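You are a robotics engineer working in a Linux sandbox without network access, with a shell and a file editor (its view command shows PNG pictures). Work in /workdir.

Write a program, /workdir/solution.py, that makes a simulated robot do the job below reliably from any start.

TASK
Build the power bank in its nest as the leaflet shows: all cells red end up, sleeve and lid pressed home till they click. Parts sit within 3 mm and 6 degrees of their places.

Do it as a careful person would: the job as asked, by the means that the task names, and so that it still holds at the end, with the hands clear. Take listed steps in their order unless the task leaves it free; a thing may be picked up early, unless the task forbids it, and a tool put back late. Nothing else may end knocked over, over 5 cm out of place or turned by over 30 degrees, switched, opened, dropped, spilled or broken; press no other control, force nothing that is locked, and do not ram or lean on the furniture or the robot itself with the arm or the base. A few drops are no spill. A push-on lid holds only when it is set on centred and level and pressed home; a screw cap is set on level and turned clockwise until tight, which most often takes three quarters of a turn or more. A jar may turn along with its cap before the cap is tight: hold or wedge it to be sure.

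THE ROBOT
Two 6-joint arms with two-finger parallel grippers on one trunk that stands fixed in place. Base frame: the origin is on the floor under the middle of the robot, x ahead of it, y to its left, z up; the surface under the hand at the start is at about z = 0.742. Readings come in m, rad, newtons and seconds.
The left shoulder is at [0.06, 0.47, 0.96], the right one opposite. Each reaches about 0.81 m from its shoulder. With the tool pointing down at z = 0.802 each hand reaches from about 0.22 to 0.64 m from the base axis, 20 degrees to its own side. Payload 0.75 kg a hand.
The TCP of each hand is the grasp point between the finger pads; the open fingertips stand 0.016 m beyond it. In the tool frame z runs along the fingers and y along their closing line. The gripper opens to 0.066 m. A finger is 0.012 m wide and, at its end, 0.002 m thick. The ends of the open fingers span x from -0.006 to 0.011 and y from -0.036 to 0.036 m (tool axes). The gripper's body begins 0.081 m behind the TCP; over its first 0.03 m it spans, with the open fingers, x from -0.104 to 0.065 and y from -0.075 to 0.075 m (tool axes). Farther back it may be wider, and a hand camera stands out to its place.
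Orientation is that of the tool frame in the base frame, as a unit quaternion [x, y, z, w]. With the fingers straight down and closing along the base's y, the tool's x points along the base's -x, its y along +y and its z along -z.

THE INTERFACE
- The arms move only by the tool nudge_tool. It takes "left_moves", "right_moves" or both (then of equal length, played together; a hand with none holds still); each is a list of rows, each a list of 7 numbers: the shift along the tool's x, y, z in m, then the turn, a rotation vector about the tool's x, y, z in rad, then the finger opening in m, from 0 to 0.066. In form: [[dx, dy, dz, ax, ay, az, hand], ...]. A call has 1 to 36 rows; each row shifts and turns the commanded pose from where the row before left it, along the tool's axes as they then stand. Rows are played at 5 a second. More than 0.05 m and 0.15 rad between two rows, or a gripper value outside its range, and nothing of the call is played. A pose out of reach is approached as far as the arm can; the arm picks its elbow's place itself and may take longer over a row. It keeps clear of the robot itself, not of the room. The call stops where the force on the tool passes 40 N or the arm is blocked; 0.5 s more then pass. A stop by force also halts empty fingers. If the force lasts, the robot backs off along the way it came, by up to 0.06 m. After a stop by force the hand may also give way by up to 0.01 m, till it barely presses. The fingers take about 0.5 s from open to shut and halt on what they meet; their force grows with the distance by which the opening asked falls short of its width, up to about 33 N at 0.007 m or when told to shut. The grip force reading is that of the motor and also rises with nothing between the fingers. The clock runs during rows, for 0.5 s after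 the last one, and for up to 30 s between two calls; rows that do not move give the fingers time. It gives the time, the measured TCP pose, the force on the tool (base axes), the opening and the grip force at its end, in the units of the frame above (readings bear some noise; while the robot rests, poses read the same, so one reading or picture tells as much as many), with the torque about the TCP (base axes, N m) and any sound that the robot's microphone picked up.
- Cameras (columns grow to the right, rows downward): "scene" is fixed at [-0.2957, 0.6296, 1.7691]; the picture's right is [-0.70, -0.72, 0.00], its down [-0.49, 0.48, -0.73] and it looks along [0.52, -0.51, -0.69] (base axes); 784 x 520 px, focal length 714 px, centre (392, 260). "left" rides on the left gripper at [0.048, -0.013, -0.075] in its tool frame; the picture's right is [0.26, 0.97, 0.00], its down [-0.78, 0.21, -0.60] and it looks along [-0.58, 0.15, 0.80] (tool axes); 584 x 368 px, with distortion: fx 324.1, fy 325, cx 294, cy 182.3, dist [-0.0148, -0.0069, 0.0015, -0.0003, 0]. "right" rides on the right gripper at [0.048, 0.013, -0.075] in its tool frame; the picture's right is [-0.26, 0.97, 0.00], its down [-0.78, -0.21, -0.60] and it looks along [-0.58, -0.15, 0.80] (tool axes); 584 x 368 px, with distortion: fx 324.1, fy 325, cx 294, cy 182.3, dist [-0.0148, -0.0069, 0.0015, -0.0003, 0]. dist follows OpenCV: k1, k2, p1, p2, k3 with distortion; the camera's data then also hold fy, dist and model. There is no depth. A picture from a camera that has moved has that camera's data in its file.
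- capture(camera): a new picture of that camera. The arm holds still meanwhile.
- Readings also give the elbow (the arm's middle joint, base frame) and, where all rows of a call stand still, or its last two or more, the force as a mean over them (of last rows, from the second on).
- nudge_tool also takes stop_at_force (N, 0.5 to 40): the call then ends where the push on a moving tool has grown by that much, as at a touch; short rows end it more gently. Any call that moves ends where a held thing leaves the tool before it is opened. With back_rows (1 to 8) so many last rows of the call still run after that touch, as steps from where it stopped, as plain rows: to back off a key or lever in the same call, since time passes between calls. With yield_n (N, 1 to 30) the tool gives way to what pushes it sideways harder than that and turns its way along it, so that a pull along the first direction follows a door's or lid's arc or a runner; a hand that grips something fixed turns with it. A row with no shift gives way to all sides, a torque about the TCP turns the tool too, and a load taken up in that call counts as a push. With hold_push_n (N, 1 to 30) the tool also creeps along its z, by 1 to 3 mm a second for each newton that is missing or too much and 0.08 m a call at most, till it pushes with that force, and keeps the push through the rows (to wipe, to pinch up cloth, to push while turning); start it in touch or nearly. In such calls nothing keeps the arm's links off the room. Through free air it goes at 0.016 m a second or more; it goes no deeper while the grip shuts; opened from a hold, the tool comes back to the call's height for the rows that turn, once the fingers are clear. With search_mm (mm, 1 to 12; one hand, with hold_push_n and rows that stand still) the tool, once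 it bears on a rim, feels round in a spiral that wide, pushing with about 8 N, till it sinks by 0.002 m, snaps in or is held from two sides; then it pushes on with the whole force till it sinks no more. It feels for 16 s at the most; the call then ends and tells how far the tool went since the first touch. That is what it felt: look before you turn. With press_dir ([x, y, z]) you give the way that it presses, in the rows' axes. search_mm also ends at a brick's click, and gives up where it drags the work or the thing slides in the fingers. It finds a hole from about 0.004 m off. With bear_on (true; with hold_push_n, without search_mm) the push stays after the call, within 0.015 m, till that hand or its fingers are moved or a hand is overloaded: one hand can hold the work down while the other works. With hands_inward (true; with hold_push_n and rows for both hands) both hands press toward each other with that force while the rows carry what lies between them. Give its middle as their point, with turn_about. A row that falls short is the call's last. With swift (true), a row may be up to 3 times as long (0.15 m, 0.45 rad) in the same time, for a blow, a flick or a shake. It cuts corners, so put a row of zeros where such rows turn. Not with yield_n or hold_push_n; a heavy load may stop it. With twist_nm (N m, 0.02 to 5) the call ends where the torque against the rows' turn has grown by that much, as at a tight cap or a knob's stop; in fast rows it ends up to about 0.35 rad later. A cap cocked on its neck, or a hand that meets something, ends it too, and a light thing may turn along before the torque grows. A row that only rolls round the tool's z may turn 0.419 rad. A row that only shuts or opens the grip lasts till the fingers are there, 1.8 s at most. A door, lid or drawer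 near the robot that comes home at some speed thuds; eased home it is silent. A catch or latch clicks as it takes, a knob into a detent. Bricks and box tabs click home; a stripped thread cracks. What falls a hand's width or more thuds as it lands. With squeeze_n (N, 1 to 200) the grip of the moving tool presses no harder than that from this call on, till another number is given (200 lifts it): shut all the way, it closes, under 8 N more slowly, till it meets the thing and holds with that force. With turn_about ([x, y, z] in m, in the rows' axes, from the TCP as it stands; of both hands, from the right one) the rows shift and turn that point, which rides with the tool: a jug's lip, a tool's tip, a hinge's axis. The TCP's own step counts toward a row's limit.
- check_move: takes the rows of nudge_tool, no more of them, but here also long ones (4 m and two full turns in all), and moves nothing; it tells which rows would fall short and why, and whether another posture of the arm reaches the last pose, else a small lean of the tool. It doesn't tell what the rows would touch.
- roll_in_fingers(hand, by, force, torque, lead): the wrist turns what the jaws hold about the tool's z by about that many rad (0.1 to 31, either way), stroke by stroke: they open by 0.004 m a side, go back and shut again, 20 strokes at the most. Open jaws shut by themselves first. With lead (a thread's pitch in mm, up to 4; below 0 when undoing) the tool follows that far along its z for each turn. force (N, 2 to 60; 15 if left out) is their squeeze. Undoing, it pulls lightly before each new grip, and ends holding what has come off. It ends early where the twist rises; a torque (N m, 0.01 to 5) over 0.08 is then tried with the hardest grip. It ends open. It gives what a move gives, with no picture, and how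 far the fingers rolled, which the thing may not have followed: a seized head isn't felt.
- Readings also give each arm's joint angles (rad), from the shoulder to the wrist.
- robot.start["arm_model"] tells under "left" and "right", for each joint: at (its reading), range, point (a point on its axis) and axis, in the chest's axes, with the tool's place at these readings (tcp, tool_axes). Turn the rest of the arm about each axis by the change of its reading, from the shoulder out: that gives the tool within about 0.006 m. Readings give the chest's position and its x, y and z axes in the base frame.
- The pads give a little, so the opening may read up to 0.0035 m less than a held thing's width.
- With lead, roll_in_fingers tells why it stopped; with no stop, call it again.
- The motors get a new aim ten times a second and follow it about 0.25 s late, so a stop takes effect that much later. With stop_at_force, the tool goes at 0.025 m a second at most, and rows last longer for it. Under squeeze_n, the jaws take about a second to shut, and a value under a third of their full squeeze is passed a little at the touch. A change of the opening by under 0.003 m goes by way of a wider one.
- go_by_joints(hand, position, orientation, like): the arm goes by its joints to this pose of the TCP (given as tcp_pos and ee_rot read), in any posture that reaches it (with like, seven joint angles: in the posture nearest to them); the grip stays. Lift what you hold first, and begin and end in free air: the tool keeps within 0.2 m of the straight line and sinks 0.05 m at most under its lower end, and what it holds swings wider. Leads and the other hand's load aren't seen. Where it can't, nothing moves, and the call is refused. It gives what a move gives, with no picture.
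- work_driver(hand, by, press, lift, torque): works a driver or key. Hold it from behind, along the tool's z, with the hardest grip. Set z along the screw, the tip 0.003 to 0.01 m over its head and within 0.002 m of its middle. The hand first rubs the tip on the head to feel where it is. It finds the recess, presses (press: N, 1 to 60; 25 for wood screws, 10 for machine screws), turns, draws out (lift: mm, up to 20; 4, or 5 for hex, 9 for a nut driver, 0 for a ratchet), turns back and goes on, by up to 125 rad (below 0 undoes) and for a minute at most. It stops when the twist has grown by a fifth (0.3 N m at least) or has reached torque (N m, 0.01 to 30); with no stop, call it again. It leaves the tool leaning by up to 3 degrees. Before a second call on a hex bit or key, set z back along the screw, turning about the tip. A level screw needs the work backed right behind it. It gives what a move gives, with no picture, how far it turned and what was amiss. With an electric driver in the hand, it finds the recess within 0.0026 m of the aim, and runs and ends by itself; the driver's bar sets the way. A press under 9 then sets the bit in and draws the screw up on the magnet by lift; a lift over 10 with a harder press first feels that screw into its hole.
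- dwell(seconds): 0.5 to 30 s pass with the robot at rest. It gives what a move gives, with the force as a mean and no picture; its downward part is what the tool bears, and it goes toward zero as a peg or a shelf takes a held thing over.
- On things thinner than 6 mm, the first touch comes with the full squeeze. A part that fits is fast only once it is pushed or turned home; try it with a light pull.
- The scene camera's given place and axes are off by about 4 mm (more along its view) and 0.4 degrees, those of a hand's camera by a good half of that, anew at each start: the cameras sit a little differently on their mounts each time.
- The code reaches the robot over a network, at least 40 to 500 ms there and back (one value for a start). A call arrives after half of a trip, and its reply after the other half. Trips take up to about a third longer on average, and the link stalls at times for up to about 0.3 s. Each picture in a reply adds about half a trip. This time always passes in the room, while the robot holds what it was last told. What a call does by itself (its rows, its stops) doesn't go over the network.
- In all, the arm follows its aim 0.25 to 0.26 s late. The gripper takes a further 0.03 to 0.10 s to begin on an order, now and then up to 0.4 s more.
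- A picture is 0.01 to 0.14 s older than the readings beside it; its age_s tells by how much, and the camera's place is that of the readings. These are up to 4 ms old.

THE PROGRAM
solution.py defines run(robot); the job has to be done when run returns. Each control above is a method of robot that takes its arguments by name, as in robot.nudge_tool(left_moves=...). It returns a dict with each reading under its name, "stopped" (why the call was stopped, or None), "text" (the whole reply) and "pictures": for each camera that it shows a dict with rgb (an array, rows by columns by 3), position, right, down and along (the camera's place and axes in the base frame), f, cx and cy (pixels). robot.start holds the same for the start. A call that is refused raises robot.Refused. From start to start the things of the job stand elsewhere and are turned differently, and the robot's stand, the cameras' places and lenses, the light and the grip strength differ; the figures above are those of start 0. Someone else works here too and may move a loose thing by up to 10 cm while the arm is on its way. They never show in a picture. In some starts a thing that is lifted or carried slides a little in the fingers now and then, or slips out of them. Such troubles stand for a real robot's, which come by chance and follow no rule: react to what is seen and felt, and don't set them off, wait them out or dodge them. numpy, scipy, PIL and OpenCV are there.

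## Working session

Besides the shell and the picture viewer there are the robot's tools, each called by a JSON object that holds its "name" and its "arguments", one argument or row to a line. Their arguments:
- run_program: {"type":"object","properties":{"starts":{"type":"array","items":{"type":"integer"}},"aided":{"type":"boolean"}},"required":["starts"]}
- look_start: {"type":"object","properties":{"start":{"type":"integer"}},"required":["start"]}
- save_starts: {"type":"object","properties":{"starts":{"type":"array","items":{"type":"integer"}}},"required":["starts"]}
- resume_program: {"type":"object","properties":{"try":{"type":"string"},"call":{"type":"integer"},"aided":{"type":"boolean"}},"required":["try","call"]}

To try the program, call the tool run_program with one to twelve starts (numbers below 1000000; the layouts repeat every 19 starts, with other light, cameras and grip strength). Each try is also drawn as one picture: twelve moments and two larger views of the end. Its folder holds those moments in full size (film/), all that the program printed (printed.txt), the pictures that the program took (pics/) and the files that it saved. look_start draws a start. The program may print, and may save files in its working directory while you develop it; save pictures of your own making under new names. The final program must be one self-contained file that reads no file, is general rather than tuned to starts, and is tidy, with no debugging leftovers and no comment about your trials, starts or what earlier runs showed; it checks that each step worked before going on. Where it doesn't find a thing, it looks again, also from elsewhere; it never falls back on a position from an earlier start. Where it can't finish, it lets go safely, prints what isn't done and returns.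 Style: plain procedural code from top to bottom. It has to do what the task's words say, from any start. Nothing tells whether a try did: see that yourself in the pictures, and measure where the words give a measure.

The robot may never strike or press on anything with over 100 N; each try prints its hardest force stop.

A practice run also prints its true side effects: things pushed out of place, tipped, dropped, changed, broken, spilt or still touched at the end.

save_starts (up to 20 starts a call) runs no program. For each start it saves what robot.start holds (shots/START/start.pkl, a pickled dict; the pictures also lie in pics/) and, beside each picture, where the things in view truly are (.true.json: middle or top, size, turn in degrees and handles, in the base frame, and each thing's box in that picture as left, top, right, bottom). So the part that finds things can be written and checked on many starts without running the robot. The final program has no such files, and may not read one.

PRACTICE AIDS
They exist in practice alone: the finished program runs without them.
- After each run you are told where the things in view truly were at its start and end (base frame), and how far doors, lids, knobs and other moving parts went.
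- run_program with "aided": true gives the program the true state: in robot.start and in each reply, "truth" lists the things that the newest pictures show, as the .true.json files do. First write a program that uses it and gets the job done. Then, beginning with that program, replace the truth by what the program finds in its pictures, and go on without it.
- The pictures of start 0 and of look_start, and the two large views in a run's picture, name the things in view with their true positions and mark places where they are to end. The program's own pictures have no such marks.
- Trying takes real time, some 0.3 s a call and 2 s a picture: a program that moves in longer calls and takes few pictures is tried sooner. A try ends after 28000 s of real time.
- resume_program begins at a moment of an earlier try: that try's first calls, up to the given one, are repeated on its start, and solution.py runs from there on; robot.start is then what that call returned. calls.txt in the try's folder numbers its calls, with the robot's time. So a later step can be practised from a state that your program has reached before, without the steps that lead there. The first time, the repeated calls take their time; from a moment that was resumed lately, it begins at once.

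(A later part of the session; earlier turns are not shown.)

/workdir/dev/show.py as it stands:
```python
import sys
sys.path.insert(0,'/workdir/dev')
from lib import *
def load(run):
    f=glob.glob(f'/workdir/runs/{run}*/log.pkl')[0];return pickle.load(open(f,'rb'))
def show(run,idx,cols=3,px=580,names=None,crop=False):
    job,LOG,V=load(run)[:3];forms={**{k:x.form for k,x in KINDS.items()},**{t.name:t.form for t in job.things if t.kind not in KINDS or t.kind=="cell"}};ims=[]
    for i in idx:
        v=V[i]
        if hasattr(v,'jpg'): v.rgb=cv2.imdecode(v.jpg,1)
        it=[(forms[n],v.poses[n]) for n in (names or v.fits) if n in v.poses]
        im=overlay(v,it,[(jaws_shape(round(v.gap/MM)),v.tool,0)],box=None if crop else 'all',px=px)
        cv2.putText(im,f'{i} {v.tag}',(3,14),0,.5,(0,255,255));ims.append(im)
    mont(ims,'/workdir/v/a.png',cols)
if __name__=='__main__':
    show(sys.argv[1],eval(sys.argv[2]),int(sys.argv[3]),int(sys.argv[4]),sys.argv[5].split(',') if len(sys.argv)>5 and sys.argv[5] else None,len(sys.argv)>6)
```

{"name": "run_program", "arguments": {
  "starts": [51,52,53,41,57,49]
}}

```text
start 51: the program ran to its end; ended at 1467 s after 1039 calls; force stops 0; side effects: none; picture: runs/039_start51/film.png
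truly, at the start (base frame, m): bottom cap middle [0.432, -0.032, 0.749], turned -178.0 degrees; green contact board middle [0.564, -0.253, 0.756], turned -93.0 degrees; cell cage middle [0.439, 0.199, 0.782], turned -103.0 degrees; cell middle [0.654, 0.352, 0.749], turned -89.0 degrees; cell middle [0.6, 0.189, 0.774], turned 24.0 degrees; cell middle [0.457, 0.131, 0.774], turned -51.0 degrees; cell middle [0.547, 0.166, 0.779], turned 30.0 degrees; cell middle [0.595, -0.029, 0.751], turned -90.0 degrees; cell middle [0.412, -0.127, 0.774], turned 163.0 degrees; blue contact board middle [0.559, -0.353, 0.759], turned -93.0 degrees; red control board middle [0.555, -0.452, 0.76], turned -93.0 degrees; power button middle [0.487, -0.203, 0.748], turned -65.0 degrees; sleeve middle [0.442, -0.428, 0.781], turned 81.0 degrees; port lid middle [0.44, -0.284, 0.749], turned -115.0 degrees; board rest middle [0.559, -0.353, 0.748], turned -93.0 degrees; cell stand middle [0.547, 0.186, 0.753], turned -90.0 degrees
truly, at the end (base frame, m): bottom cap middle [0.55, -0.1, 0.755], turned -90.0 degrees; cell cage middle [0.549, -0.1, 0.797], turned -90.0 degrees; cell middle [0.56, -0.122, 0.791], turned -157.0 degrees; cell middle [0.56, -0.1, 0.791], turned -11.0 degrees; cell middle [0.538, -0.078, 0.791], turned -134.0 degrees; cell middle [0.538, -0.1, 0.791], turned -5.0 degrees; cell middle [0.538, -0.121, 0.791], turned 12.0 degrees; cell middle [0.56, -0.078, 0.791], turned 93.0 degrees; red control board middle [0.549, -0.101, 0.836], turned -89.0 degrees; sleeve middle [0.55, -0.1, 0.795], turned -90.0 degrees; port lid middle [0.55, -0.1, 0.837], turned -90.0 degrees; divider middle [0.336, 0.755, 0.787], turned 0.0 degrees; divider middle [0.368, 0.755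, 0.787], turned 0.0 degrees; board rest middle [0.559, -0.353, 0.748], turned -93.0 degrees; divider middle [0.4, 0.755, 0.787], turned 0.0 degrees; divider middle [0.432, 0.755, 0.787], turned 0.0 degrees
Setback: the cell is not where it was.
The power bank is built; sleeve and lid have clicked.
c2~ c2~ c2~ c4~ c4~ cap green cage~ cage c4 c3 c6 c2~ c2 c1~ c1 c5~ c5 blue red button sleeve <snap> [red -1.0 -0.5] lid <snap> | calls 1039 views 184 cpu 185

start 52: the program ran to its end; ended at 1169 s after 845 calls; force stops 0; side effects: none; picture: runs/039_start52/film.png
truly, at the start (base frame, m): bottom cap middle [0.35, 0.066, 0.749], turned 158.0 degrees; green contact board middle [0.464, -0.172, 0.756], turned -91.0 degrees; cell cage middle [0.316, 0.276, 0.782], turned -110.0 degrees; cell middle [0.338, 0.376, 0.774], turned -140.0 degrees; cell middle [0.465, 0.305, 0.779], turned -50.0 degrees; cell middle [0.33, 0.205, 0.774], turned 128.0 degrees; cell middle [0.56, 0.248, 0.749], turned 87.0 degrees; cell middle [0.328, 0.153, 0.774], turned -123.0 degrees; cell middle [0.412, 0.063, 0.756], turned -12.0 degrees; blue contact board middle [0.463, -0.272, 0.759], turned -91.0 degrees; red control board middle [0.461, -0.372, 0.76], turned -91.0 degrees; power button middle [0.357, -0.181, 0.748], turned 125.0 degrees; sleeve middle [0.323, -0.094, 0.781], turned -55.0 degrees; port lid middle [0.35, -0.362, 0.749], turned 4.0 degrees; board rest middle [0.463, -0.272, 0.748], turned -91.0 degrees; leaflet middle [0.622, -0.008, 0.873], turned -92.0 degrees
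truly, at the end (base frame, m): bottom cap middle [0.449, -0.001, 0.755], turned -90.0 degrees; cell cage middle [0.449, -0.001, 0.797], turned 90.0 degrees; cell middle [0.46, -0.022, 0.791], turned -9.0 degrees; cell middle [0.46, -0.001, 0.791], turned 58.0 degrees; cell middle [0.46, 0.021, 0.791], turned 45.0 degrees; cell middle [0.438, 0.021, 0.791], turned -134.0 degrees; red control board middle [0.449, -0.001, 0.836], turned -90.0 degrees; sleeve middle [0.449, -0.001, 0.797], turned -90.0 degrees; port lid middle [0.449, -0.001, 0.839], turned -90.0 degrees; charger middle [0.293, -0.675, 0.753], turned -90.0 degrees; cable box middle [0.39, -0.675, 0.749], turned -92.0 degrees; board rest middle [0.463, -0.272, 0.748], turned -91.0 degrees; cell stand middle [0.464, 0.245, 0.753], turned -90.0 degrees
Setback: the left arm did not get there (stopped in row 7 (left hand): the held thing left the tool; the commanded pose is now the measured one).
The power bank is built; sleeve and lid have clicked.
c4~ c2~ c2~ cap green cage c2 c4 c1 c3 c6 c5 c5 blue red button sleeve <snap> [red -0.9 -0.6] lid <snap, pop> | calls 845 views 162 cpu 175

start 53: the program ran to its end; ended at 1408 s after 960 calls; force stops 0; side effects: none; picture: runs/039_start53/film.png
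truly, at the start (base frame, m): bottom cap middle [0.389, 0.363, 0.749], turned -12.0 degrees; green contact board middle [0.515, -0.22, 0.756], turned -90.0 degrees; cell cage middle [0.365, 0.049, 0.782], turned 159.0 degrees; cell middle [0.381, 0.247, 0.774], turned 92.0 degrees; cell middle [0.359, 0.188, 0.774], turned 72.0 degrees; cell middle [0.506, 0.233, 0.779], turned -4.0 degrees; cell middle [0.545, 0.193, 0.774], turned -171.0 degrees; cell middle [0.342, 0.111, 0.774], turned -84.0 degrees; cell middle [0.499, -0.034, 0.781], turned -36.0 degrees; blue contact board middle [0.515, -0.32, 0.759], turned -90.0 degrees; red control board middle [0.515, -0.42, 0.76], turned -90.0 degrees; power button middle [0.39, -0.17, 0.748], turned -171.0 degrees; sleeve middle [0.357, -0.057, 0.781], turned -78.0 degrees; port lid middle [0.391, -0.242, 0.749], turned -57.0 degrees; cell stand middle [0.508, 0.214, 0.753], turned -84.0 degrees; leaflet middle [0.669, -0.035, 0.873], turned -89.0 degrees
truly, at the end (base frame, m): bottom cap middle [0.499, -0.05, 0.755], turned 90.0 degrees; cell cage middle [0.499, -0.051, 0.797], turned 90.0 degrees; cell middle [0.488, -0.029, 0.791], turned 179.0 degrees; cell middle [0.51, -0.029, 0.791], turned 10.0 degrees; cell middle [0.488, -0.051, 0.791], turned -169.0 degrees; cell middle [0.488, -0.073, 0.791], turned -36.0 degrees; blue contact board middle [0.499, -0.051, 0.827], turned -90.0 degrees; red control board middle [0.499, -0.051, 0.836], turned -90.0 degrees; power button middle [0.489, -0.051, 0.84], turned 105.0 degrees; sleeve middle [0.499, -0.05, 0.795], turned -90.0 degrees; port lid middle [0.499, -0.05, 0.837], turned -90.0 degrees; board rest middle [0.515, -0.32, 0.748], turned -90.0 degrees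; charger middle [0.343, -0.725, 0.753], turned -90.0 degrees; boxed phone middle [0.22, -0.725, 0.75], turned -88.0 degrees; cable box middle [0.44, -0.725, 0.749], turned -92.0 degrees; cell stand middle [0.508, 0.214, 0.753], turned -84.0 degrees
Setback: the cap does not go into its place.
Setback: no way is found to take the cap to its place.
Setback: the cap does not sit in its place.
The power bank is built; sleeve and lid have clicked.
c6~ cap cap cap green c4~ cage c6 c5 c3 c4 c1 c2 blue red button sleeve <snap> [red -1.5 -0.8] lid <snap, pop> <snap> | calls 960 views 154 cpu 135

start 41: the program ran to its end; ended at 1444 s after 1056 calls; force stops 1, the hardest at 40 N; side effects: none; picture: runs/039_start41/film.png
truly, at the start (base frame, m): bottom cap middle [0.389, 0.126, 0.749], turned -121.0 degrees; green contact board middle [0.514, -0.225, 0.756], turned -94.0 degrees; cell cage middle [0.385, 0.392, 0.782], turned -170.0 degrees; cell middle [0.603, 0.346, 0.749], turned -93.0 degrees; cell middle [0.447, 0.31, 0.774], turned -27.0 degrees; cell middle [0.611, 0.234, 0.749], turned 93.0 degrees; cell middle [0.519, 0.161, 0.779], turned 30.0 degrees; cell middle [0.543, 0.017, 0.756], turned -103.0 degrees; cell middle [0.503, -0.039, 0.781], turned 166.0 degrees; blue contact board middle [0.508, -0.325, 0.759], turned -94.0 degrees; red control board middle [0.502, -0.425, 0.76], turned -94.0 degrees; power button middle [0.435, -0.264, 0.748], turned -80.0 degrees; sleeve middle [0.38, -0.367, 0.781], turned -52.0 degrees; port lid middle [0.375, -0.034, 0.749], turned -89.0 degrees; board rest middle [0.508, -0.325, 0.748], turned -94.0 degrees; cell stand middle [0.519, 0.181, 0.753], turned -90.0 degrees
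truly, at the end (base frame, m): bottom cap middle [0.5, -0.05, 0.755], turned -91.0 degrees; cell cage middle [0.5, -0.05, 0.797], turned -91.0 degrees; cell middle [0.511, -0.05, 0.791], turned -134.0 degrees; red control board middle [0.5, -0.049, 0.836], turned -90.0 degrees; sleeve middle [0.5, -0.05, 0.795], turned -92.0 degrees; port lid middle [0.5, -0.05, 0.837], turned -92.0 degrees; board rest middle [0.508, -0.325, 0.748], turned -94.0 degrees; charger middle [0.343, -0.725, 0.753], turned -90.0 degrees; boxed phone middle [0.22, -0.725, 0.75], turned -88.0 degrees; cable box middle [0.44, -0.725, 0.749], turned -92.0 degrees; cell stand middle [0.519, 0.181, 0.753], turned -90.0 degrees
Setback: the left arm did not get there (stopped in row 1 (left hand): the force on the tool passed its limit at 40 N (the readings are from after the stop); the commanded pose is now the measured one).
Setback: the cage is not where it was.
The power bank is built; sleeve and lid have clicked.
c6~ c2~ c2~ c1~ c1~ c1~ c3~ c3~ cap green cage cage c6 c2 c1 c5 c3 c4 c4 blue red button sleeve <snap> [red -0.7 1.1] lid <snap> | calls 1056 views 176 cpu 198

start 57: the program ran to its end; ended at 1457 s after 966 calls; force stops 0; side effects: none; picture: runs/039_start57/film.png
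truly, at the start (base frame, m): bottom cap middle [0.288, -0.068, 0.749], turned 90.0 degrees; green contact board middle [0.411, -0.188, 0.756], turned -93.0 degrees; cell cage middle [0.322, 0.296, 0.782], turned 54.0 degrees; cell middle [0.415, 0.305, 0.779], turned -50.0 degrees; cell middle [0.415, 0.265, 0.779], turned -10.0 degrees; cell middle [0.415, 0.225, 0.779], turned 30.0 degrees; cell middle [0.299, 0.186, 0.774], turned -163.0 degrees; cell middle [0.315, 0.066, 0.774], turned 27.0 degrees; blue contact board middle [0.405, -0.288, 0.759], turned -93.0 degrees; red control board middle [0.399, -0.387, 0.76], turned -93.0 degrees; sleeve middle [0.297, -0.441, 0.781], turned -167.0 degrees; port lid middle [0.239, 0.064, 0.749], turned -74.0 degrees; cell stand middle [0.415, 0.245, 0.753], turned -90.0 degrees; leaflet middle [0.57, -0.006, 0.873], turned -91.0 degrees; board rest middle [0.405, -0.288, 0.748], turned -93.0 degrees
truly, at the end (base frame, m): bottom cap middle [0.417, 0.0, 0.758], turned -90.0 degrees; red control board middle [0.406, 0.001, 0.838], turned -89.0 degrees; sleeve middle [0.412, 0.0, 0.798], turned 90.0 degrees; port lid middle [0.399, 0.0, 0.843], turned -89.0 degrees; board rest middle [0.405, -0.288, 0.748], turned -93.0 degrees; charger middle [0.243, -0.675, 0.753], turned -90.0 degrees; cable box middle [0.34, -0.675, 0.749], turned -92.0 degrees; cell stand middle [0.414, 0.245, 0.753], turned -90.0 degrees
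Setback: the stand is not where it was.
Setback: there is no click.
Setback: the lid does not go into its place.
The power bank is built; sleeve and lid have clicked.
cap green cage c4 c5 c3 c2 c1 c6 blue red button sleeve <snap> [red -1.7 -0.2] lid lid lid lid~ lid <pop> <snap> | calls 966 views 158 cpu 152

start 49: the program ran to its end; ended at 880 s after 620 calls; force stops 0; side effects: none; picture: runs/039_start49/film.png
truly, at the start (base frame, m): bottom cap middle [0.351, -0.169, 0.749], turned 156.0 degrees; green contact board middle [0.466, -0.207, 0.756], turned -90.0 degrees; cell cage middle [0.596, 0.358, 0.78], turned 39.0 degrees; cell middle [0.384, 0.383, 0.774], turned 2.0 degrees; cell middle [0.38, 0.254, 0.774], turned 91.0 degrees; cell middle [0.572, 0.246, 0.772], turned -178.0 degrees; cell middle [0.338, 0.146, 0.774], turned 29.0 degrees; cell middle [0.396, 0.128, 0.774], turned 176.0 degrees; cell middle [0.332, 0.042, 0.774], turned -18.0 degrees; blue contact board middle [0.466, -0.307, 0.759], turned -90.0 degrees; red control board middle [0.465, -0.407, 0.76], turned -90.0 degrees; power button middle [0.437, -0.089, 0.748], turned 2.0 degrees; sleeve middle [0.325, -0.448, 0.781], turned 17.0 degrees; port lid middle [0.318, -0.334, 0.749], turned -85.0 degrees; board rest middle [0.466, -0.307, 0.748], turned -90.0 degrees; cell stand middle [0.465, 0.245, 0.753], turned -90.0 degrees
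truly, at the end (base frame, m): bottom cap middle [0.45, 0.001, 0.755], turned 90.0 degrees; cell cage middle [0.451, 0.001, 0.797], turned -90.0 degrees; cell middle [0.462, -0.022, 0.791], turned -167.0 degrees; cell middle [0.462, 0.001, 0.791], turned -112.0 degrees; cell middle [0.462, 0.022, 0.791], turned -4.0 degrees; sleeve middle [0.45, 0.001, 0.795], turned -90.0 degrees; port lid middle [0.45, 0.001, 0.837], turned -90.0 degrees; charger middle [0.293, -0.675, 0.753], turned -90.0 degrees; board rest middle [0.466, -0.307, 0.748], turned -90.0 degrees; cable box middle [0.39, -0.675, 0.749], turned -92.0 degrees; cell stand middle [0.465, 0.245, 0.753], turned -90.0 degrees
The power bank is built; sleeve and lid have clicked.
cap green cage c1 c3 c6 c5 c4 c2 blue red button sleeve <snap> [red -0.1 -0.8] lid <snap> | calls 620 views 117 cpu 125
```

```bash
cd /workdir; for s in 52 53; do echo START $s; grep OFF runs/039_start$s/dbg.txt; awk '/== sleeve/{f=1} f' runs/039_start$s/dbg.txt | grep -v "load\|look\| F -\?[0-9.]* -\?[0-9.]* -\?[0-9.]*$" | cut -c1-150; done
```

```text
START 52
[641]   OFF blue blue -1.4 -0.1 76.9 yaw 0.5 0.91/0.9
[687]   OFF red red -0.4 0.7 83.5 yaw 0.0 0.92/1.0
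[728]   OFF button red -0.5 -0.4 83.3 yaw 1.8 0.92/0.9
[728]   OFF button button -12.0 -1.0 87.0 yaw 0.4 0.85/1.0
[791]   OFF sleeve red -0.9 -0.6 75.4 yaw -0.9 0.85/0.8
[791]   OFF sleeve button -12.2 -0.8 79.5 yaw 0.0 0.81/1.0
[728] == sleeve at 325.4 -88.9 781.1 yaw 128 tilt 1 right final True t 1037
[746]   held 2.1 -0.2 -3.9 0.1 0.4 0.3 gap 0.0532
[746]   way sleeve held seat  right cost 3.3 final True tilt 23 camup True tip 0.0 -0.0 52.5 lift 2 to 451.1 7.4 755.5 t 0.4
[761]        0.2 0.3 -83.8 p -9.4 s 2.5  1.3 -11.7 -15.4
[762]        0.7 0.3 -80.3 p -10.4 s 8.0  0.5 -9.6 -22.6
[763]        -0.3 -1.7 -78.7 p -4.1 s 8.0  -0.5 -2.6 -16.2
[764]        0.5 -0.7 -71.4 p -3.4 s 7.4  -3.1 -1.5 -15.6
[765]        0.8 -0.7 -64.8 p -2.6 s 6.6  -3.5 -1.7 -13.0
[766]        0.8 -1.0 -58.6 p -2.2 s 6.2  -4.9 -0.8 -13.6
[767]        0.1 0.8 -51.2 p -3.3 s 7.3  -3.1 -1.4 -16.1
[768]        -0.6 0.8 -44.7 p -2.5 s 6.5  3.1 1.7 -19.4
[769]        0.4 0.9 -37.7 p -3.0 s 7.0  3.3 3.4 -24.4
[770]        1.0 -0.1 -30.3 p -3.4 s 7.4  2.3 0.9 -21.3
[771]        1.4 0.2 -24.1 p -2.2 s 6.2  -2.3 4.7 -24.4
[772]        1.8 0.5 -18.0 p -2.1 s 6.1  -3.4 6.7 -27.9
[773]        1.8 0.4 -10.4 p -3.6 s 4.2  -4.1 3.2 -26.5
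[774]        1.5 0.2 -6.4 p -3.4 s 2.5  -5.1 2.9 -25.5
[775]        0.2 0.6 -5.5 p -1.8 s 2.5  -4.0 5.7 -26.0
[776]        0.2 0.5 -4.4 p -0.4 s 2.5  -3.6 7.7 -25.1
[777]   at 0.0 -0.5 1.7 -0.5 0.1 0.8 lift 0.002 p -0.6
[778]    heard snap
[778]       push 1 -0.1 -1.6 0.7 1.3 -1.8 -179.4 p 2.1 F 8.8 8.4 3.9 lead 2.0 0.5 -8.7 -11.9 10.5 3.7
[779]       push 1.5 -0.5 -2.1 0.5 1.5 -1.7 -179.7 p 3.8 F 12.4 13.2 6.6 lead -0.5 3.8 -9.2 -8.6 13.1 -2.4
[780]       push 2 -0.6 -2.2 0.5 1.8 -1.6 -179.7 p 5.2 F 13.0 13.7 6.9 lead -0.9 3.2 -3.6 -7.6 9.8 0.1
[781]       push 3.5 -0.6 -2.4 0.7 2.0 -1.4 -179.8 p 8.3 F 13.8 13.7 8.9 lead -0.1 7.8 -3.1 -11.5 11.1 2.5
[782]       push 5 -0.5 -2.3 0.7 2.4 -1.3 -179.8 p 11.3 F 11.7 12.2 9.7 lead -0.9 11.2 -0.2 -10.6 11.7 0.3
[783]       push 7 -0.6 -2.3 0.8 2.7 -1.1 -179.8 p 15.3 F 9.9 9.8 12.4 lead -0.9 17.0 1.2 -13.2 13.1 0.9
[784]       push 9 -0.5 -2.4 1.0 3.3 -1.1 -179.8 p 19.5 F 10.3 11.9 13.5 lead -1.3 23.0 3.1 -13.1 14.3 1.5
[791]   OFF sleeve red -0.9 -0.6 75.4 yaw -0.9 0.85/0.8
[791]   OFF sleeve button -12.2 -0.8 79.5 yaw 0.0 0.81/1.0
[791]   way lid  seat  right cost 3.9 final True tilt 24 camup True tip 0.0 0.0 7.5 lift 2 to 450.4 6.5 831.1 t 0.3
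[791] == lid at 358.6 -357.3 748.4 yaw 6 tilt 0 right final True t 1105
[806]   held 1.2 -0.0 -2.4 -0.0 0.9 0.5 gap 0.0535
[806]   way lid held seat  right cost 3.5 final True tilt 23 camup True tip -0.0 -0.0 4.8 lift 2 to 450.4 6.5 831.1 t 0.3
[822]        -0.5 -0.3 -6.5 p -1.7 s 2.5  4.2 1.8 -17.5
[823]        -0.1 -0.4 -4.6 p -1.1 s 2.5  3.8 1.6 -15.1
[824]        0.1 -0.4 -3.3 p 0.1 s 1.8  3.4 2.8 -13.4
[825]        0.1 -0.3 -2.6 p 1.2 s 1.1  2.4 5.1 -13.8
[826]   at -0.1 0.8 2.2 -0.6 -0.0 0.0 lift 0.002 p 1.8
[827]       push 1 -0.2 0.4 1.7 -0.4 -0.0 -0.0 p 2.7 F 8.9 8.5 5.9 lead 1.1 -0.8 -4.5 -12.2 8.6 3.4
[828]       push 1.5 -0.4 0.1 1.7 -0.4 0.1 -0.1 p 4.3 F 12.8 11.3 8.2 lead 0.5 -0.9 1.4 -10.0 2.9 0.7
[829]       push 2 -0.7 -0.5 1.7 -0.4 -0.2 -0.1 p 5.3 F 12.4 11.5 7.7 lead -0.6 4.5 -5.5 -7.9 10.3 1.5
[830]       push 3.5 -0.8 -0.8 1.7 -0.3 -0.2 -0.1 p 8.4 F 11.7 12.0 10.8 lead 0.1 5.7 1.3 -11.2 7.2 1.0
[831]       push 5 -0.6 -1.0 1.5 -0.2 -0.4 -0.2 p 11.2 F 4.7 6.2 9.3 lead 0.1 9.9 1.6 -12.7 10.6 -0.0
[832]    heard snap, pop
[832]       push 7 -1.4 -1.3 1.1 -0.3 -0.4 -0.4 p 15.2 F 8.6 9.6 10.9 lead -1.7 16.0 3.1 -11.9 10.0 -4.3
[833]       push 9 -1.5 -1.7 1.0 -0.3 -0.5 -0.6 p 19.6 F 10.8 10.2 13.8 lead -0.4 21.4 5.9 -15.4 11.1 -2.6
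[834]       push 12 -1.9 -1.9 0.8 -0.3 -0.5 -0.8 p 25.4 F 9.9 9.8 18.1 lead -0.5 29.7 7.9 -20.0 13.9 -2.8
[835]       push 15 -1.7 -1.9 0.6 -0.2 -0.6 -1.1 p 31.6 F 12.8 12.3 23.0 lead -0.6 36.2 14.7 -21.9 14.3 -3.3
[836]       push 18 -1.4 -2.0 0.4 -0.2 -0.8 -1.0 p 37.5 F 7.4 7.6 23.7 lead -0.1 43.7 19.1 -24.6 14.6 1.5
[837]       push 20 -1.1 -2.0 0.2 -0.2 -0.9 -1.0 p 41.6 F 10.7 10.6 26.7 lead -0.2 48.3 23.2 -26.8 13.7 0.2
[845] !! The power bank is built; sleeve and lid have clicked.
[845] !! c4~ c2~ c2~ cap green cage c2 c4 c1 c3 c6 c5 c5 blue red button sleeve <snap> [red -0.9 -0.6] lid <snap, pop> | calls 845 views 162 cpu 175
START 53
[750]   OFF blue blue -1.0 -1.8 76.3 yaw 0.5 0.90/1.0
[792]   OFF red red -1.8 -2.0 82.9 yaw 0.6 0.87/1.0
[835]   OFF button red -2.1 -2.1 83.0 yaw 0.8 0.90/0.9
[835]   OFF button button -13.9 -3.3 86.5 yaw 0.7 0.85/1.0
[904]   OFF sleeve red -1.5 -0.8 75.3 yaw 0.2 0.86/0.9
[904]   OFF sleeve button -13.4 -1.5 79.3 yaw 0.2 0.79/1.0
[835] == sleeve at 357.2 -57.2 781.3 yaw 103 tilt 0 right final True t 1243
[853]   held 1.4 0.4 -1.5 -0.4 0.4 -0.0 gap 0.0532
[853]   way sleeve held seat  right cost 3.7 final True tilt 24 camup True tip -0.3 -0.0 55.1 lift 2 to 503.1 -50.2 755.9 t 0.4
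[867]        -0.5 -0.1 -84.2 p -3.7 s 2.5  2.6 -8.8 -4.7
[868]        0.8 0.8 -79.4 p -6.0 s 8.0  2.2 -8.5 -12.1
[869]        -0.1 -0.5 -76.2 p -1.2 s 5.2  1.7 -0.4 -12.5
[870]        0.9 -0.2 -70.9 p -1.3 s 5.3  0.9 1.9 -17.1
[871]        0.1 -1.0 -65.8 p -1.1 s 5.1  -2.7 -1.2 -10.6
[872]        1.5 0.1 -59.7 p -2.1 s 6.1  -3.2 1.0 -18.2
[873]        0.7 -0.6 -54.4 p -1.3 s 5.3  -4.1 1.5 -16.5
[874]        -0.3 -0.2 -48.1 p -2.2 s 6.2  -3.6 -2.5 -12.1
[875]        0.0 0.3 -42.8 p -1.3 s 5.3  -3.9 1.8 -17.1
[876]        -0.5 0.1 -38.0 p -0.8 s 4.8  -3.2 -0.4 -11.3
[877]        -0.8 0.1 -32.9 p -1.1 s 5.1  2.2 -2.0 -9.3
[878]        -0.0 -0.2 -27.9 p -1.0 s 5.0  1.6 -1.8 -9.3
[879]        0.4 0.0 -23.5 p -0.4 s 4.4  1.0 1.5 -13.7
[880]        0.7 0.4 -18.7 p -0.8 s 4.8  1.1 2.4 -16.7
[881]        1.0 0.1 -12.4 p -2.3 s 5.2  0.9 -0.8 -15.7
[882]        0.9 -0.2 -8.5 p -1.0 s 3.2  -2.5 2.2 -17.0
[883]        0.3 -0.6 -8.0 p 1.7 s 2.3  -1.5 6.2 -16.6
[884]        -0.3 -1.0 -7.8 p 3.8 s 0.2  -2.1 8.6 -14.9
[885]        -0.5 -1.2 -7.8 p 4.0 s 0.0  -2.0 5.8 -9.3
[886]    heard snap
[886]        -0.2 -0.5 -7.1 p 3.3 s 0.7  -0.6 3.6 -8.2
[887]        -0.2 -0.2 -7.0 p 3.9 s 0.1  -0.6 3.8 -6.5
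[888]        -0.3 -0.1 -6.8 p 3.8 s 0.2  0.1 4.2 -8.0
[889]        -0.2 -0.0 -6.9 p 4.1 s -0.1  -0.3 4.5 -7.2
[890]   at 0.2 0.0 6.9 0.0 0.3 0.1 lift 0.002 p 4.0
[891]       push 1 0.1 -0.6 6.8 -0.5 0.4 -179.9 p 3.2 F 12.5 7.7 6.9 lead -0.2 1.9 -7.6 -8.1 9.3 4.4
[892]       push 1.5 -0.3 -0.8 6.6 -0.4 0.1 -179.8 p 4.1 F 9.1 6.4 7.7 lead -1.0 -1.6 2.8 -6.2 1.1 -0.6
[893]       push 2 -0.4 -0.8 6.5 -0.4 0.1 -179.6 p 5.2 F 9.7 7.3 7.3 lead -0.1 -0.7 3.8 -9.5 1.8 2.5
[894]       push 3.5 -0.5 -0.9 6.6 0.1 0.1 -179.5 p 8.5 F -3.9 -3.1 6.9 lead -1.6 8.1 -2.7 -8.7 9.6 2.2
[895]       push 5 -0.7 -1.0 6.5 0.1 -0.0 -179.5 p 11.4 F 12.4 8.5 12.1 lead -0.1 7.5 7.0 -12.1 2.5 -0.3
[896]       push 7 -0.7 -1.1 6.5 0.3 0.0 -179.5 p 15.5 F 5.0 4.0 12.8 lead -0.4 15.7 3.9 -14.6 8.3 1.3
[897]       push 9 -0.7 -1.2 6.5 0.3 0.0 -179.5 p 19.6 F 10.8 8.2 15.8 lead 0.1 18.5 11.3 -17.0 4.1 0.1
[904]   OFF sleeve red -1.5 -0.8 75.3 yaw 0.2 0.86/0.9
[904]   OFF sleeve button -13.4 -1.5 79.3 yaw 0.2 0.79/1.0
[904]   way lid  seat  right cost 4.2 final True tilt 24 camup True tip 0.0 0.0 7.5 lift 2 to 502.8 -51.2 831.3 t 0.3
[904] == lid at 393.8 -242.7 748.5 yaw -56 tilt 0 right final True t 1331
[921]   held 1.0 -0.1 -0.3 -0.1 0.2 0.2 gap 0.0536
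[921]   way lid held seat  right cost 3.5 final True tilt 24 camup True tip 0.8 0.2 6.8 lift 2 to 502.8 -51.2 831.3 t 0.3
[938]        0.1 0.8 -5.2 p -7.1 s 2.5  -3.0 -13.8 -6.1
[939]        -0.2 0.7 -4.5 p -5.3 s 2.5  2.1 -9.2 -8.8
[940]        -0.9 0.3 -4.5 p -2.9 s 2.5  3.0 -6.0 -7.4
[941]   at -0.4 0.7 2.2 -0.7 0.5 0.2 lift 0.002 p -2.7
[942]       push 1 -0.6 0.0 1.3 -0.8 0.6 0.3 p 2.4 F -3.8 -1.8 3.0 lead 0.4 -3.6 0.7 -7.7 2.1 1.1
[943]       push 1.5 -0.8 -0.3 1.3 -1.1 0.6 0.4 p 4.4 F 8.5 7.5 6.5 lead -0.9 -1.9 4.9 -4.4 -1.0 -1.3
[944]       push 2 -0.8 -0.4 1.0 -1.0 0.5 0.3 p 4.9 F 10.3 7.7 8.3 lead 0.1 0.7 -0.1 -10.1 6.4 0.2
[945]       push 3.5 -0.8 -0.4 1.0 -0.9 0.3 0.2 p 8.4 F 6.4 5.6 9.4 lead -0.6 6.9 -1.2 -10.5 9.7 1.0
[946]       push 5 -1.2 -0.8 1.0 -1.0 0.4 0.2 p 11.5 F 12.4 9.7 11.0 lead -0.0 9.3 4.2 -11.9 3.5 -1.1
[947]    heard snap, pop
[947]       push 7 -1.5 -0.9 0.4 -1.0 0.2 0.1 p 14.9 F -1.0 -0.8 9.0 lead -0.9 15.0 3.7 -13.2 9.3 0.3
[948]       push 9 -1.7 -1.1 0.0 -1.0 0.1 0.0 p 19.1 F -2.6 -1.3 11.0 lead -0.3 21.6 3.9 -16.9 11.4 0.5
[949]       push 12 -1.9 -1.2 -0.1 -1.0 0.1 -0.1 p 25.4 F -4.1 -0.9 14.6 lead -0.4 28.5 10.8 -19.1 9.1 -1.3
[950]       push 15 -1.9 -1.5 -0.2 -1.0 -0.1 -0.1 p 31.4 F 13.8 11.3 21.7 lead -0.4 37.8 11.8 -21.3 12.6 -0.1
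[951]       push 18 -1.6 -1.5 -0.6 -1.0 -0.4 -0.1 p 36.9 F 11.0 9.0 24.8 lead -0.7 44.4 16.6 -23.9 14.7 1.2
[952]    heard snap
[952]       push 20 -1.4 -1.2 -0.8 -0.9 -0.8 -0.2 p 41.2 F 16.5 12.0 29.6 lead -1.6 52.7 13.9 -25.7 21.6 1.5
[960] !! The power bank is built; sleeve and lid have clicked.
[960] !! c6~ cap cap cap green c4~ cage c6 c5 c3 c4 c1 c2 blue red button sleeve <snap> [red -1.5 -0.8] lid <snap, pop> <snap> | calls 960 views 154 c
```

```bash
cd /workdir; for s in 57; do echo START $s; grep OFF runs/039_start$s/dbg.txt; awk '/== lid/{f=1} f' runs/039_start$s/dbg.txt | grep -v "load\|look\| F -\?[0-9.]* -\?[0-9.]* -\?[0-9.]*$" | cut -c1-150; done
```

```text
START 57
[498]   OFF blue blue 1.3 -0.4 77.0 yaw 0.0 0.87/1.0
[530]   OFF red red -0.4 -1.3 83.3 yaw -0.1 0.91/0.9
[566]   OFF button red -0.8 -0.7 83.3 yaw -0.3 0.92/0.8
[566]   OFF button button -12.5 -0.4 86.2 yaw -0.1 0.85/1.0
[629]   OFF sleeve red -1.7 -0.2 75.2 yaw -0.6 0.90/0.9
[629]   OFF sleeve button -14.0 0.2 78.8 yaw -0.5 0.82/1.0
[629] == lid at 235.2 64.5 748.2 yaw -74 tilt 0 right final True t 990
[631]   FOUND stand at 277.5 631.7 751.2 yaw 4 tilt 4
[634] !! Setback: the stand is not where it was.
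[637]   face 275.7 654.1 750.1 stand left
[638]   LOSE stand at 275.7 654.1 750.1 yaw 3 tilt 4
[639]   face 234.9 66.8 749.8 lid left
[640]   way lid  seat  right cost 19.5 final True tilt 40 camup False tip 24.0 0.2 8.6 lift 2 to 395.6 -0.2 831.7 t 2.2
[640]   way lid  seat free right cost 19.5 final True tilt 40 camup False tip 24.0 0.2 8.6 lift 2 to 395.6 -0.2 831.7 t 2.4
[640] == lid at 235.0 65.9 749.3 yaw -74 tilt 0 right final True t 1026
[646]   FOUND stand at 288.1 576.1 752.7 yaw -1 tilt 3
[654]   held 0.0 -0.7 -0.8 0.4 -1.0 0.1 gap 0.0533
[654]   way lid held seat  right cost 3.9 final True tilt 40 camup False tip 23.3 -0.3 8.5 lift 2 to 395.6 -0.0 831.7 t 0.3
[670]        1.2 0.3 -5.7 p -7.7 s 2.5  1.3 -24.1 12.2
[671]        1.3 -0.2 -6.1 p -5.0 s 2.5  -2.6 -17.3 8.7
[672]        1.6 -0.2 -4.7 p -3.9 s 2.5  -3.9 -14.1 7.2
[673]        1.4 -0.6 -4.3 p -1.9 s 2.5  -4.6 -9.7 5.4
[674]   at 0.8 -0.2 1.6 -0.0 0.1 0.5 lift 0.002 p -2.2
[675]       push 1 0.7 -0.3 1.2 -0.2 0.1 0.5 p 1.9 F -8.4 -7.4 7.3 lead -0.9 -3.8 3.4 -3.7 -0.2 -5.8
[676]       push 1.5 0.8 -0.3 1.1 -0.3 0.0 0.5 p 3.0 F -8.5 -6.8 8.2 lead -0.5 -3.0 5.2 -4.8 -1.4 -3.7
[677]       push 2 0.9 -0.2 1.0 -0.7 0.3 0.7 p 4.1 F -6.7 -4.6 8.7 lead -0.6 -4.3 12.7 2.8 -8.6 -14.5
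[678]       push 3.5 1.0 -0.4 0.7 -0.9 0.3 0.8 p 6.6 F -9.4 -7.5 9.5 lead 0.2 0.5 9.7 -6.3 -4.5 -4.6
[679]       push 5 1.1 -0.4 0.4 -1.2 0.2 1.0 p 9.4 F -7.7 -6.1 11.3 lead -0.9 5.3 10.4 -6.3 -1.7 -5.3
[680]       push 7 1.2 -0.5 0.2 -1.5 0.4 1.3 p 13.1 F -7.6 -6.8 15.3 lead 0.7 7.3 17.9 -8.8 -9.2 -5.8
[681]       push 9 1.7 -0.6 -0.0 -1.8 0.5 1.7 p 16.9 F -8.9 -8.0 17.4 lead 1.1 11.5 22.4 -9.9 -10.5 -7.9
[682]       push 12 1.8 -0.6 -0.2 -1.9 0.7 1.9 p 22.3 F -10.0 -7.7 19.6 lead 1.1 20.7 20.7 -21.1 -5.8 -2.3
[683]       push 15 1.9 -0.7 -0.6 -2.3 0.6 2.2 p 27.7 F -11.3 -9.0 24.1 lead -1.2 29.1 24.2 -17.2 -3.1 -7.2
[684]       push 18 1.9 -0.8 -2.1 -2.8 0.6 2.5 p 32.1 F -9.5 -7.2 24.0 lead -1.7 33.4 30.9 -17.4 -5.0 -10.8
[685]       push 20 1.8 -0.8 -2.6 -3.3 0.5 2.7 p 36.7 F -11.2 -8.9 27.1 lead -2.3 41.7 30.6 -20.6 -2.6 -11.9
[685] !! Setback: there is no click.
[689]   face 288.0 576.3 752.7 stand left
[690]   LOSE stand at 288.0 576.3 752.7 yaw -1 tilt 3
[690]   way lid held seat  right cost 4.0 final True tilt 39 camup False tip 23.3 -0.3 8.4 lift 2 to 395.2 0.1 831.7 t 0.3
[690] == lid at 290.8 -449.8 975.7 yaw -177 tilt 33 right final True t 1107
[801] !! Setback: the lid does not go into its place.
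[801]   way lid held aside  right cost 1.2 final True tilt 34 camup False tip 22.9 -0.3 7.5 lift 0 to 290.0 -310.0 742.0 t 0.3
[801] == lid at 394.2 -0.3 876.8 yaw -89 tilt 2 right final True t 1241
[811]   at -1.4 -1.3 -1.7 0.1 -0.1 0.1 lift 0.0 p 1.1
[818]   way lid  seat  right cost 3.4 final True tilt 12 camup True tip 8.0 0.0 6.5 lift 2 to 395.2 0.2 831.7 t 0.3
[818] == lid at 290.0 -310.2 746.4 yaw 90 tilt 0 right final True t 1268
[834]   held -0.0 -0.0 -0.8 -0.2 -0.7 0.1 gap 0.0533
[834]   way lid held seat  right cost 2.5 final True tilt 13 camup True tip 7.9 0.1 5.7 lift 2 to 395.2 0.2 831.7 t 0.3
[865]        -1.6 -1.4 -6.5 p -4.0 s 2.5  -3.1 -23.6 19.2
[866]        -2.0 -1.9 -6.5 p -1.5 s 2.5  2.3 -19.1 18.9
[867]        -1.8 -2.2 -6.5 p 0.9 s 2.5  2.3 -15.6 20.7
[868]        -2.2 -2.3 -6.4 p 3.3 s 0.7  2.1 -10.4 19.1
[869]        -2.4 -2.3 -6.4 p 4.0 s 0.0  2.6 -8.8 18.4
[870]        -2.3 -2.6 -6.3 p 3.9 s 0.1  2.6 -9.4 19.0
[888]        -0.4 -1.3 -6.7 p -4.3 s 2.5  -5.6 -24.4 22.0
[889]        -0.4 -1.3 -6.7 p -1.8 s 2.5  -6.3 -19.5 21.4
[890]        -0.8 -1.9 -6.7 p 0.7 s 2.5  -6.5 -15.4 21.7
[891]        -1.5 -2.3 -6.8 p 3.3 s 0.7  -6.9 -12.0 23.9
[892]        -1.6 -2.4 -6.8 p 4.0 s 0.0  -7.2 -10.5 23.5
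[893]        -1.8 -2.5 -6.8 p 4.0 s 0.0  -7.1 -10.8 23.9
[928]        -1.0 -0.6 -6.5 p -4.1 s 2.5  -5.6 -24.0 21.4
[929]        -1.6 -0.9 -6.4 p -1.7 s 2.5  2.7 -18.4 18.6
[930]        -2.1 -1.4 -6.2 p 0.6 s 2.5  3.6 -16.1 22.1
[931]        -3.0 -1.5 -6.1 p 3.0 s 1.0  5.2 -12.9 24.3
[932]    heard pop
[932]        -2.6 -2.8 -6.3 p 4.2 s -0.2  4.9 -10.1 22.7
[933]        -2.5 -2.8 -6.2 p 3.9 s 0.1  5.2 -10.2 21.6
[949]    heard snap
[952]        2.5 -1.7 -5.9 p -1.2 s 2.5  -2.0 -17.5 19.1
[953]        2.0 -2.4 -6.0 p 1.3 s 2.5  -6.0 -13.0 18.7
[954]        1.3 -2.7 -6.1 p 3.9 s 0.1  -6.8 -9.9 21.7
[955]        0.9 -2.7 -6.1 p 4.0 s 0.0  -7.4 -9.9 22.0
[956]        0.7 -2.7 -6.1 p 4.0 s 0.0  -7.4 -9.4 20.9
[966] !! The power bank is built; sleeve and lid have clicked.
[966] !! cap green cage c4 c5 c3 c2 c1 c6 blue red button sleeve <snap> [red -1.7 -0.2] lid lid lid lid~ lid <pop> <snap> | calls 966 views 158 cpu 15
```

```bash
cd /workdir; grep -n "stand at\|look1[34][0-9]" runs/039_start57/dbg.txt | cut -c1-170 | head -40; python dev/show.py 039_start57 "[124,125,126,127,128,129]" 3 420 lid,sleeve
```

```text
604:[631]   FOUND stand at 277.5 631.7 751.2 yaw 4 tilt 4
609:[638]   LOSE stand at 275.7 654.1 750.1 yaw 3 tilt 4
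617:[646]   FOUND stand at 288.1 576.1 752.7 yaw -1 tilt 3
662:[690]   LOSE stand at 288.0 576.3 752.7 yaw -1 tilt 3
700:[729]   look130r: sleeve? 0.13/0.4/0.0
713:[740]   look131r: lid 0.81/0.9/0.0 sleeve? 0.13/0.3/0.0
719:[748]   look132r: sleeve? 0.18/0.3/0.0
734:[761]   look133r: lid 0.82/0.9/0.0 sleeve? 0.13/0.3/0.0
738:[767]   look134r: sleeve? 0.16/0.4/0.0
751:[778]   look135r: lid 0.81/0.9/0.0 sleeve? 0.19/0.3/0.0
755:[784]   look136r: sleeve? 0.15/0.4/0.0
768:[795]   look137r: lid 0.79/0.9/0.1 sleeve? 0.14/0.3/0.0
777:[803]   look138r: 
779:[806]   look139r: 
787:[818]   look140r: lid 0.87/0.9/2.1
790:[820]   look141r: lid 0.86/0.8/0.5
791:[823]   look142r: lid 0.85/0.8/0.2
800:[834]   look143r: 
804:[836]   look144r: 
806:[839]   look145r: 
816:[847]   look146r: lid 0.77/0.8/0.0
822:[855]   look147r: 
827:[858]   look148r: lid 0.80/0.8/0.0 nest? 0.05/0.0/0.0
841:[874]   look149r: 
```

View /workdir/v/a.png

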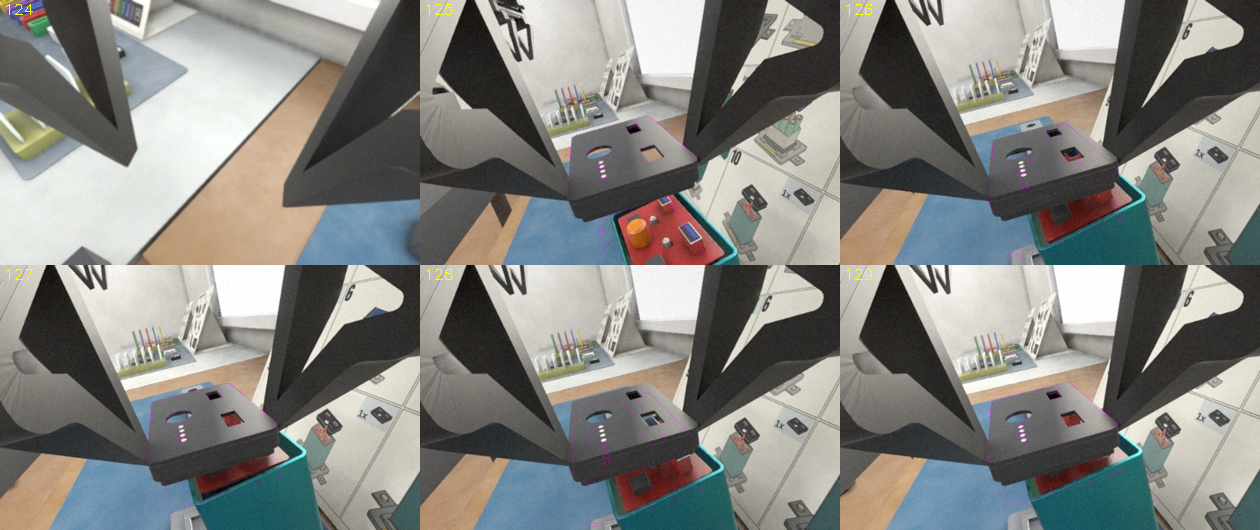

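```bash
cd /workdir; sed -n 655,668p runs/039_start57/dbg.txt | cut -c1-200; grep -n "look11[5-9]\|look12[0-9]" runs/039_start57/dbg.txt | cut -c1-140
```

```text
[682]       push 12 1.8 -0.6 -0.2 -1.9 0.7 1.9 p 22.3 F -10.0 -7.7 19.6 lead 1.1 20.7 20.7 -21.1 -5.8 -2.3
[683]       push 15 1.9 -0.7 -0.6 -2.3 0.6 2.2 p 27.7 F -11.3 -9.0 24.1 lead -1.2 29.1 24.2 -17.2 -3.1 -7.2
[684]       push 18 1.9 -0.8 -2.1 -2.8 0.6 2.5 p 32.1 F -9.5 -7.2 24.0 lead -1.7 33.4 30.9 -17.4 -5.0 -10.8
[685]       push 20 1.8 -0.8 -2.6 -3.3 0.5 2.7 p 36.7 F -11.2 -8.9 27.1 lead -2.3 41.7 30.6 -20.6 -2.6 -11.9
[685] !! Setback: there is no click.
[689]   face 288.0 576.3 752.7 stand left
[690]   look124l: stand? 0.31/0.8/0.0
[690]   LOSE stand at 288.0 576.3 752.7 yaw -1 tilt 3
[690]   way lid held seat  right cost 4.0 final True tilt 39 camup False tip 23.3 -0.3 8.4 lift 2 to 395.2 0.1 831.7 t 0.3
[690] == lid at 290.8 -449.8 975.7 yaw -177 tilt 33 right final True t 1107
[693]   look125r: sleeve? 0.26/0.3/0.0
[693]     load 0.79/0.9 True
[696]   look126r: sleeve? 0.17/0.3/0.0
[696]     load 0.79/0.9 True
605:[634]   look115r: stand 0.91/0.9/22.5 lid 0.87/1.0/1.1
608:[638]   look116l: stand? 0.01/0.9/0.0
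611:[640]   look117l: nest 0.78/0.7/0.0 lid 0.90/1.0/1.2
615:[643]   look118r: lid 0.90/0.8/0.9
616:[646]   look119r: lid 0.86/1.0/0.2
623:[654]   look120r: 
627:[656]   look121r: sleeve 0.79/0.3/0.3
629:[659]   look122r: sleeve 0.82/0.4/0.1
635:[663]   look123r: lid 0.82/0.9/0.1 sleeve 0.74/0.3/0.1
661:[690]   look124l: stand? 0.31/0.8/0.0
665:[693]   look125r: sleeve? 0.26/0.3/0.0
667:[696]   look126r: sleeve? 0.17/0.3/0.0
677:[704]   look127r: lid 0.79/0.9/0.8 sleeve? 0.16/0.3/0.0
683:[712]   look128r: sleeve? 0.19/0.3/0.0
696:[723]   look129r: lid 0.81/0.9/0.3 sleeve? 0.16/0.3/0.0
```

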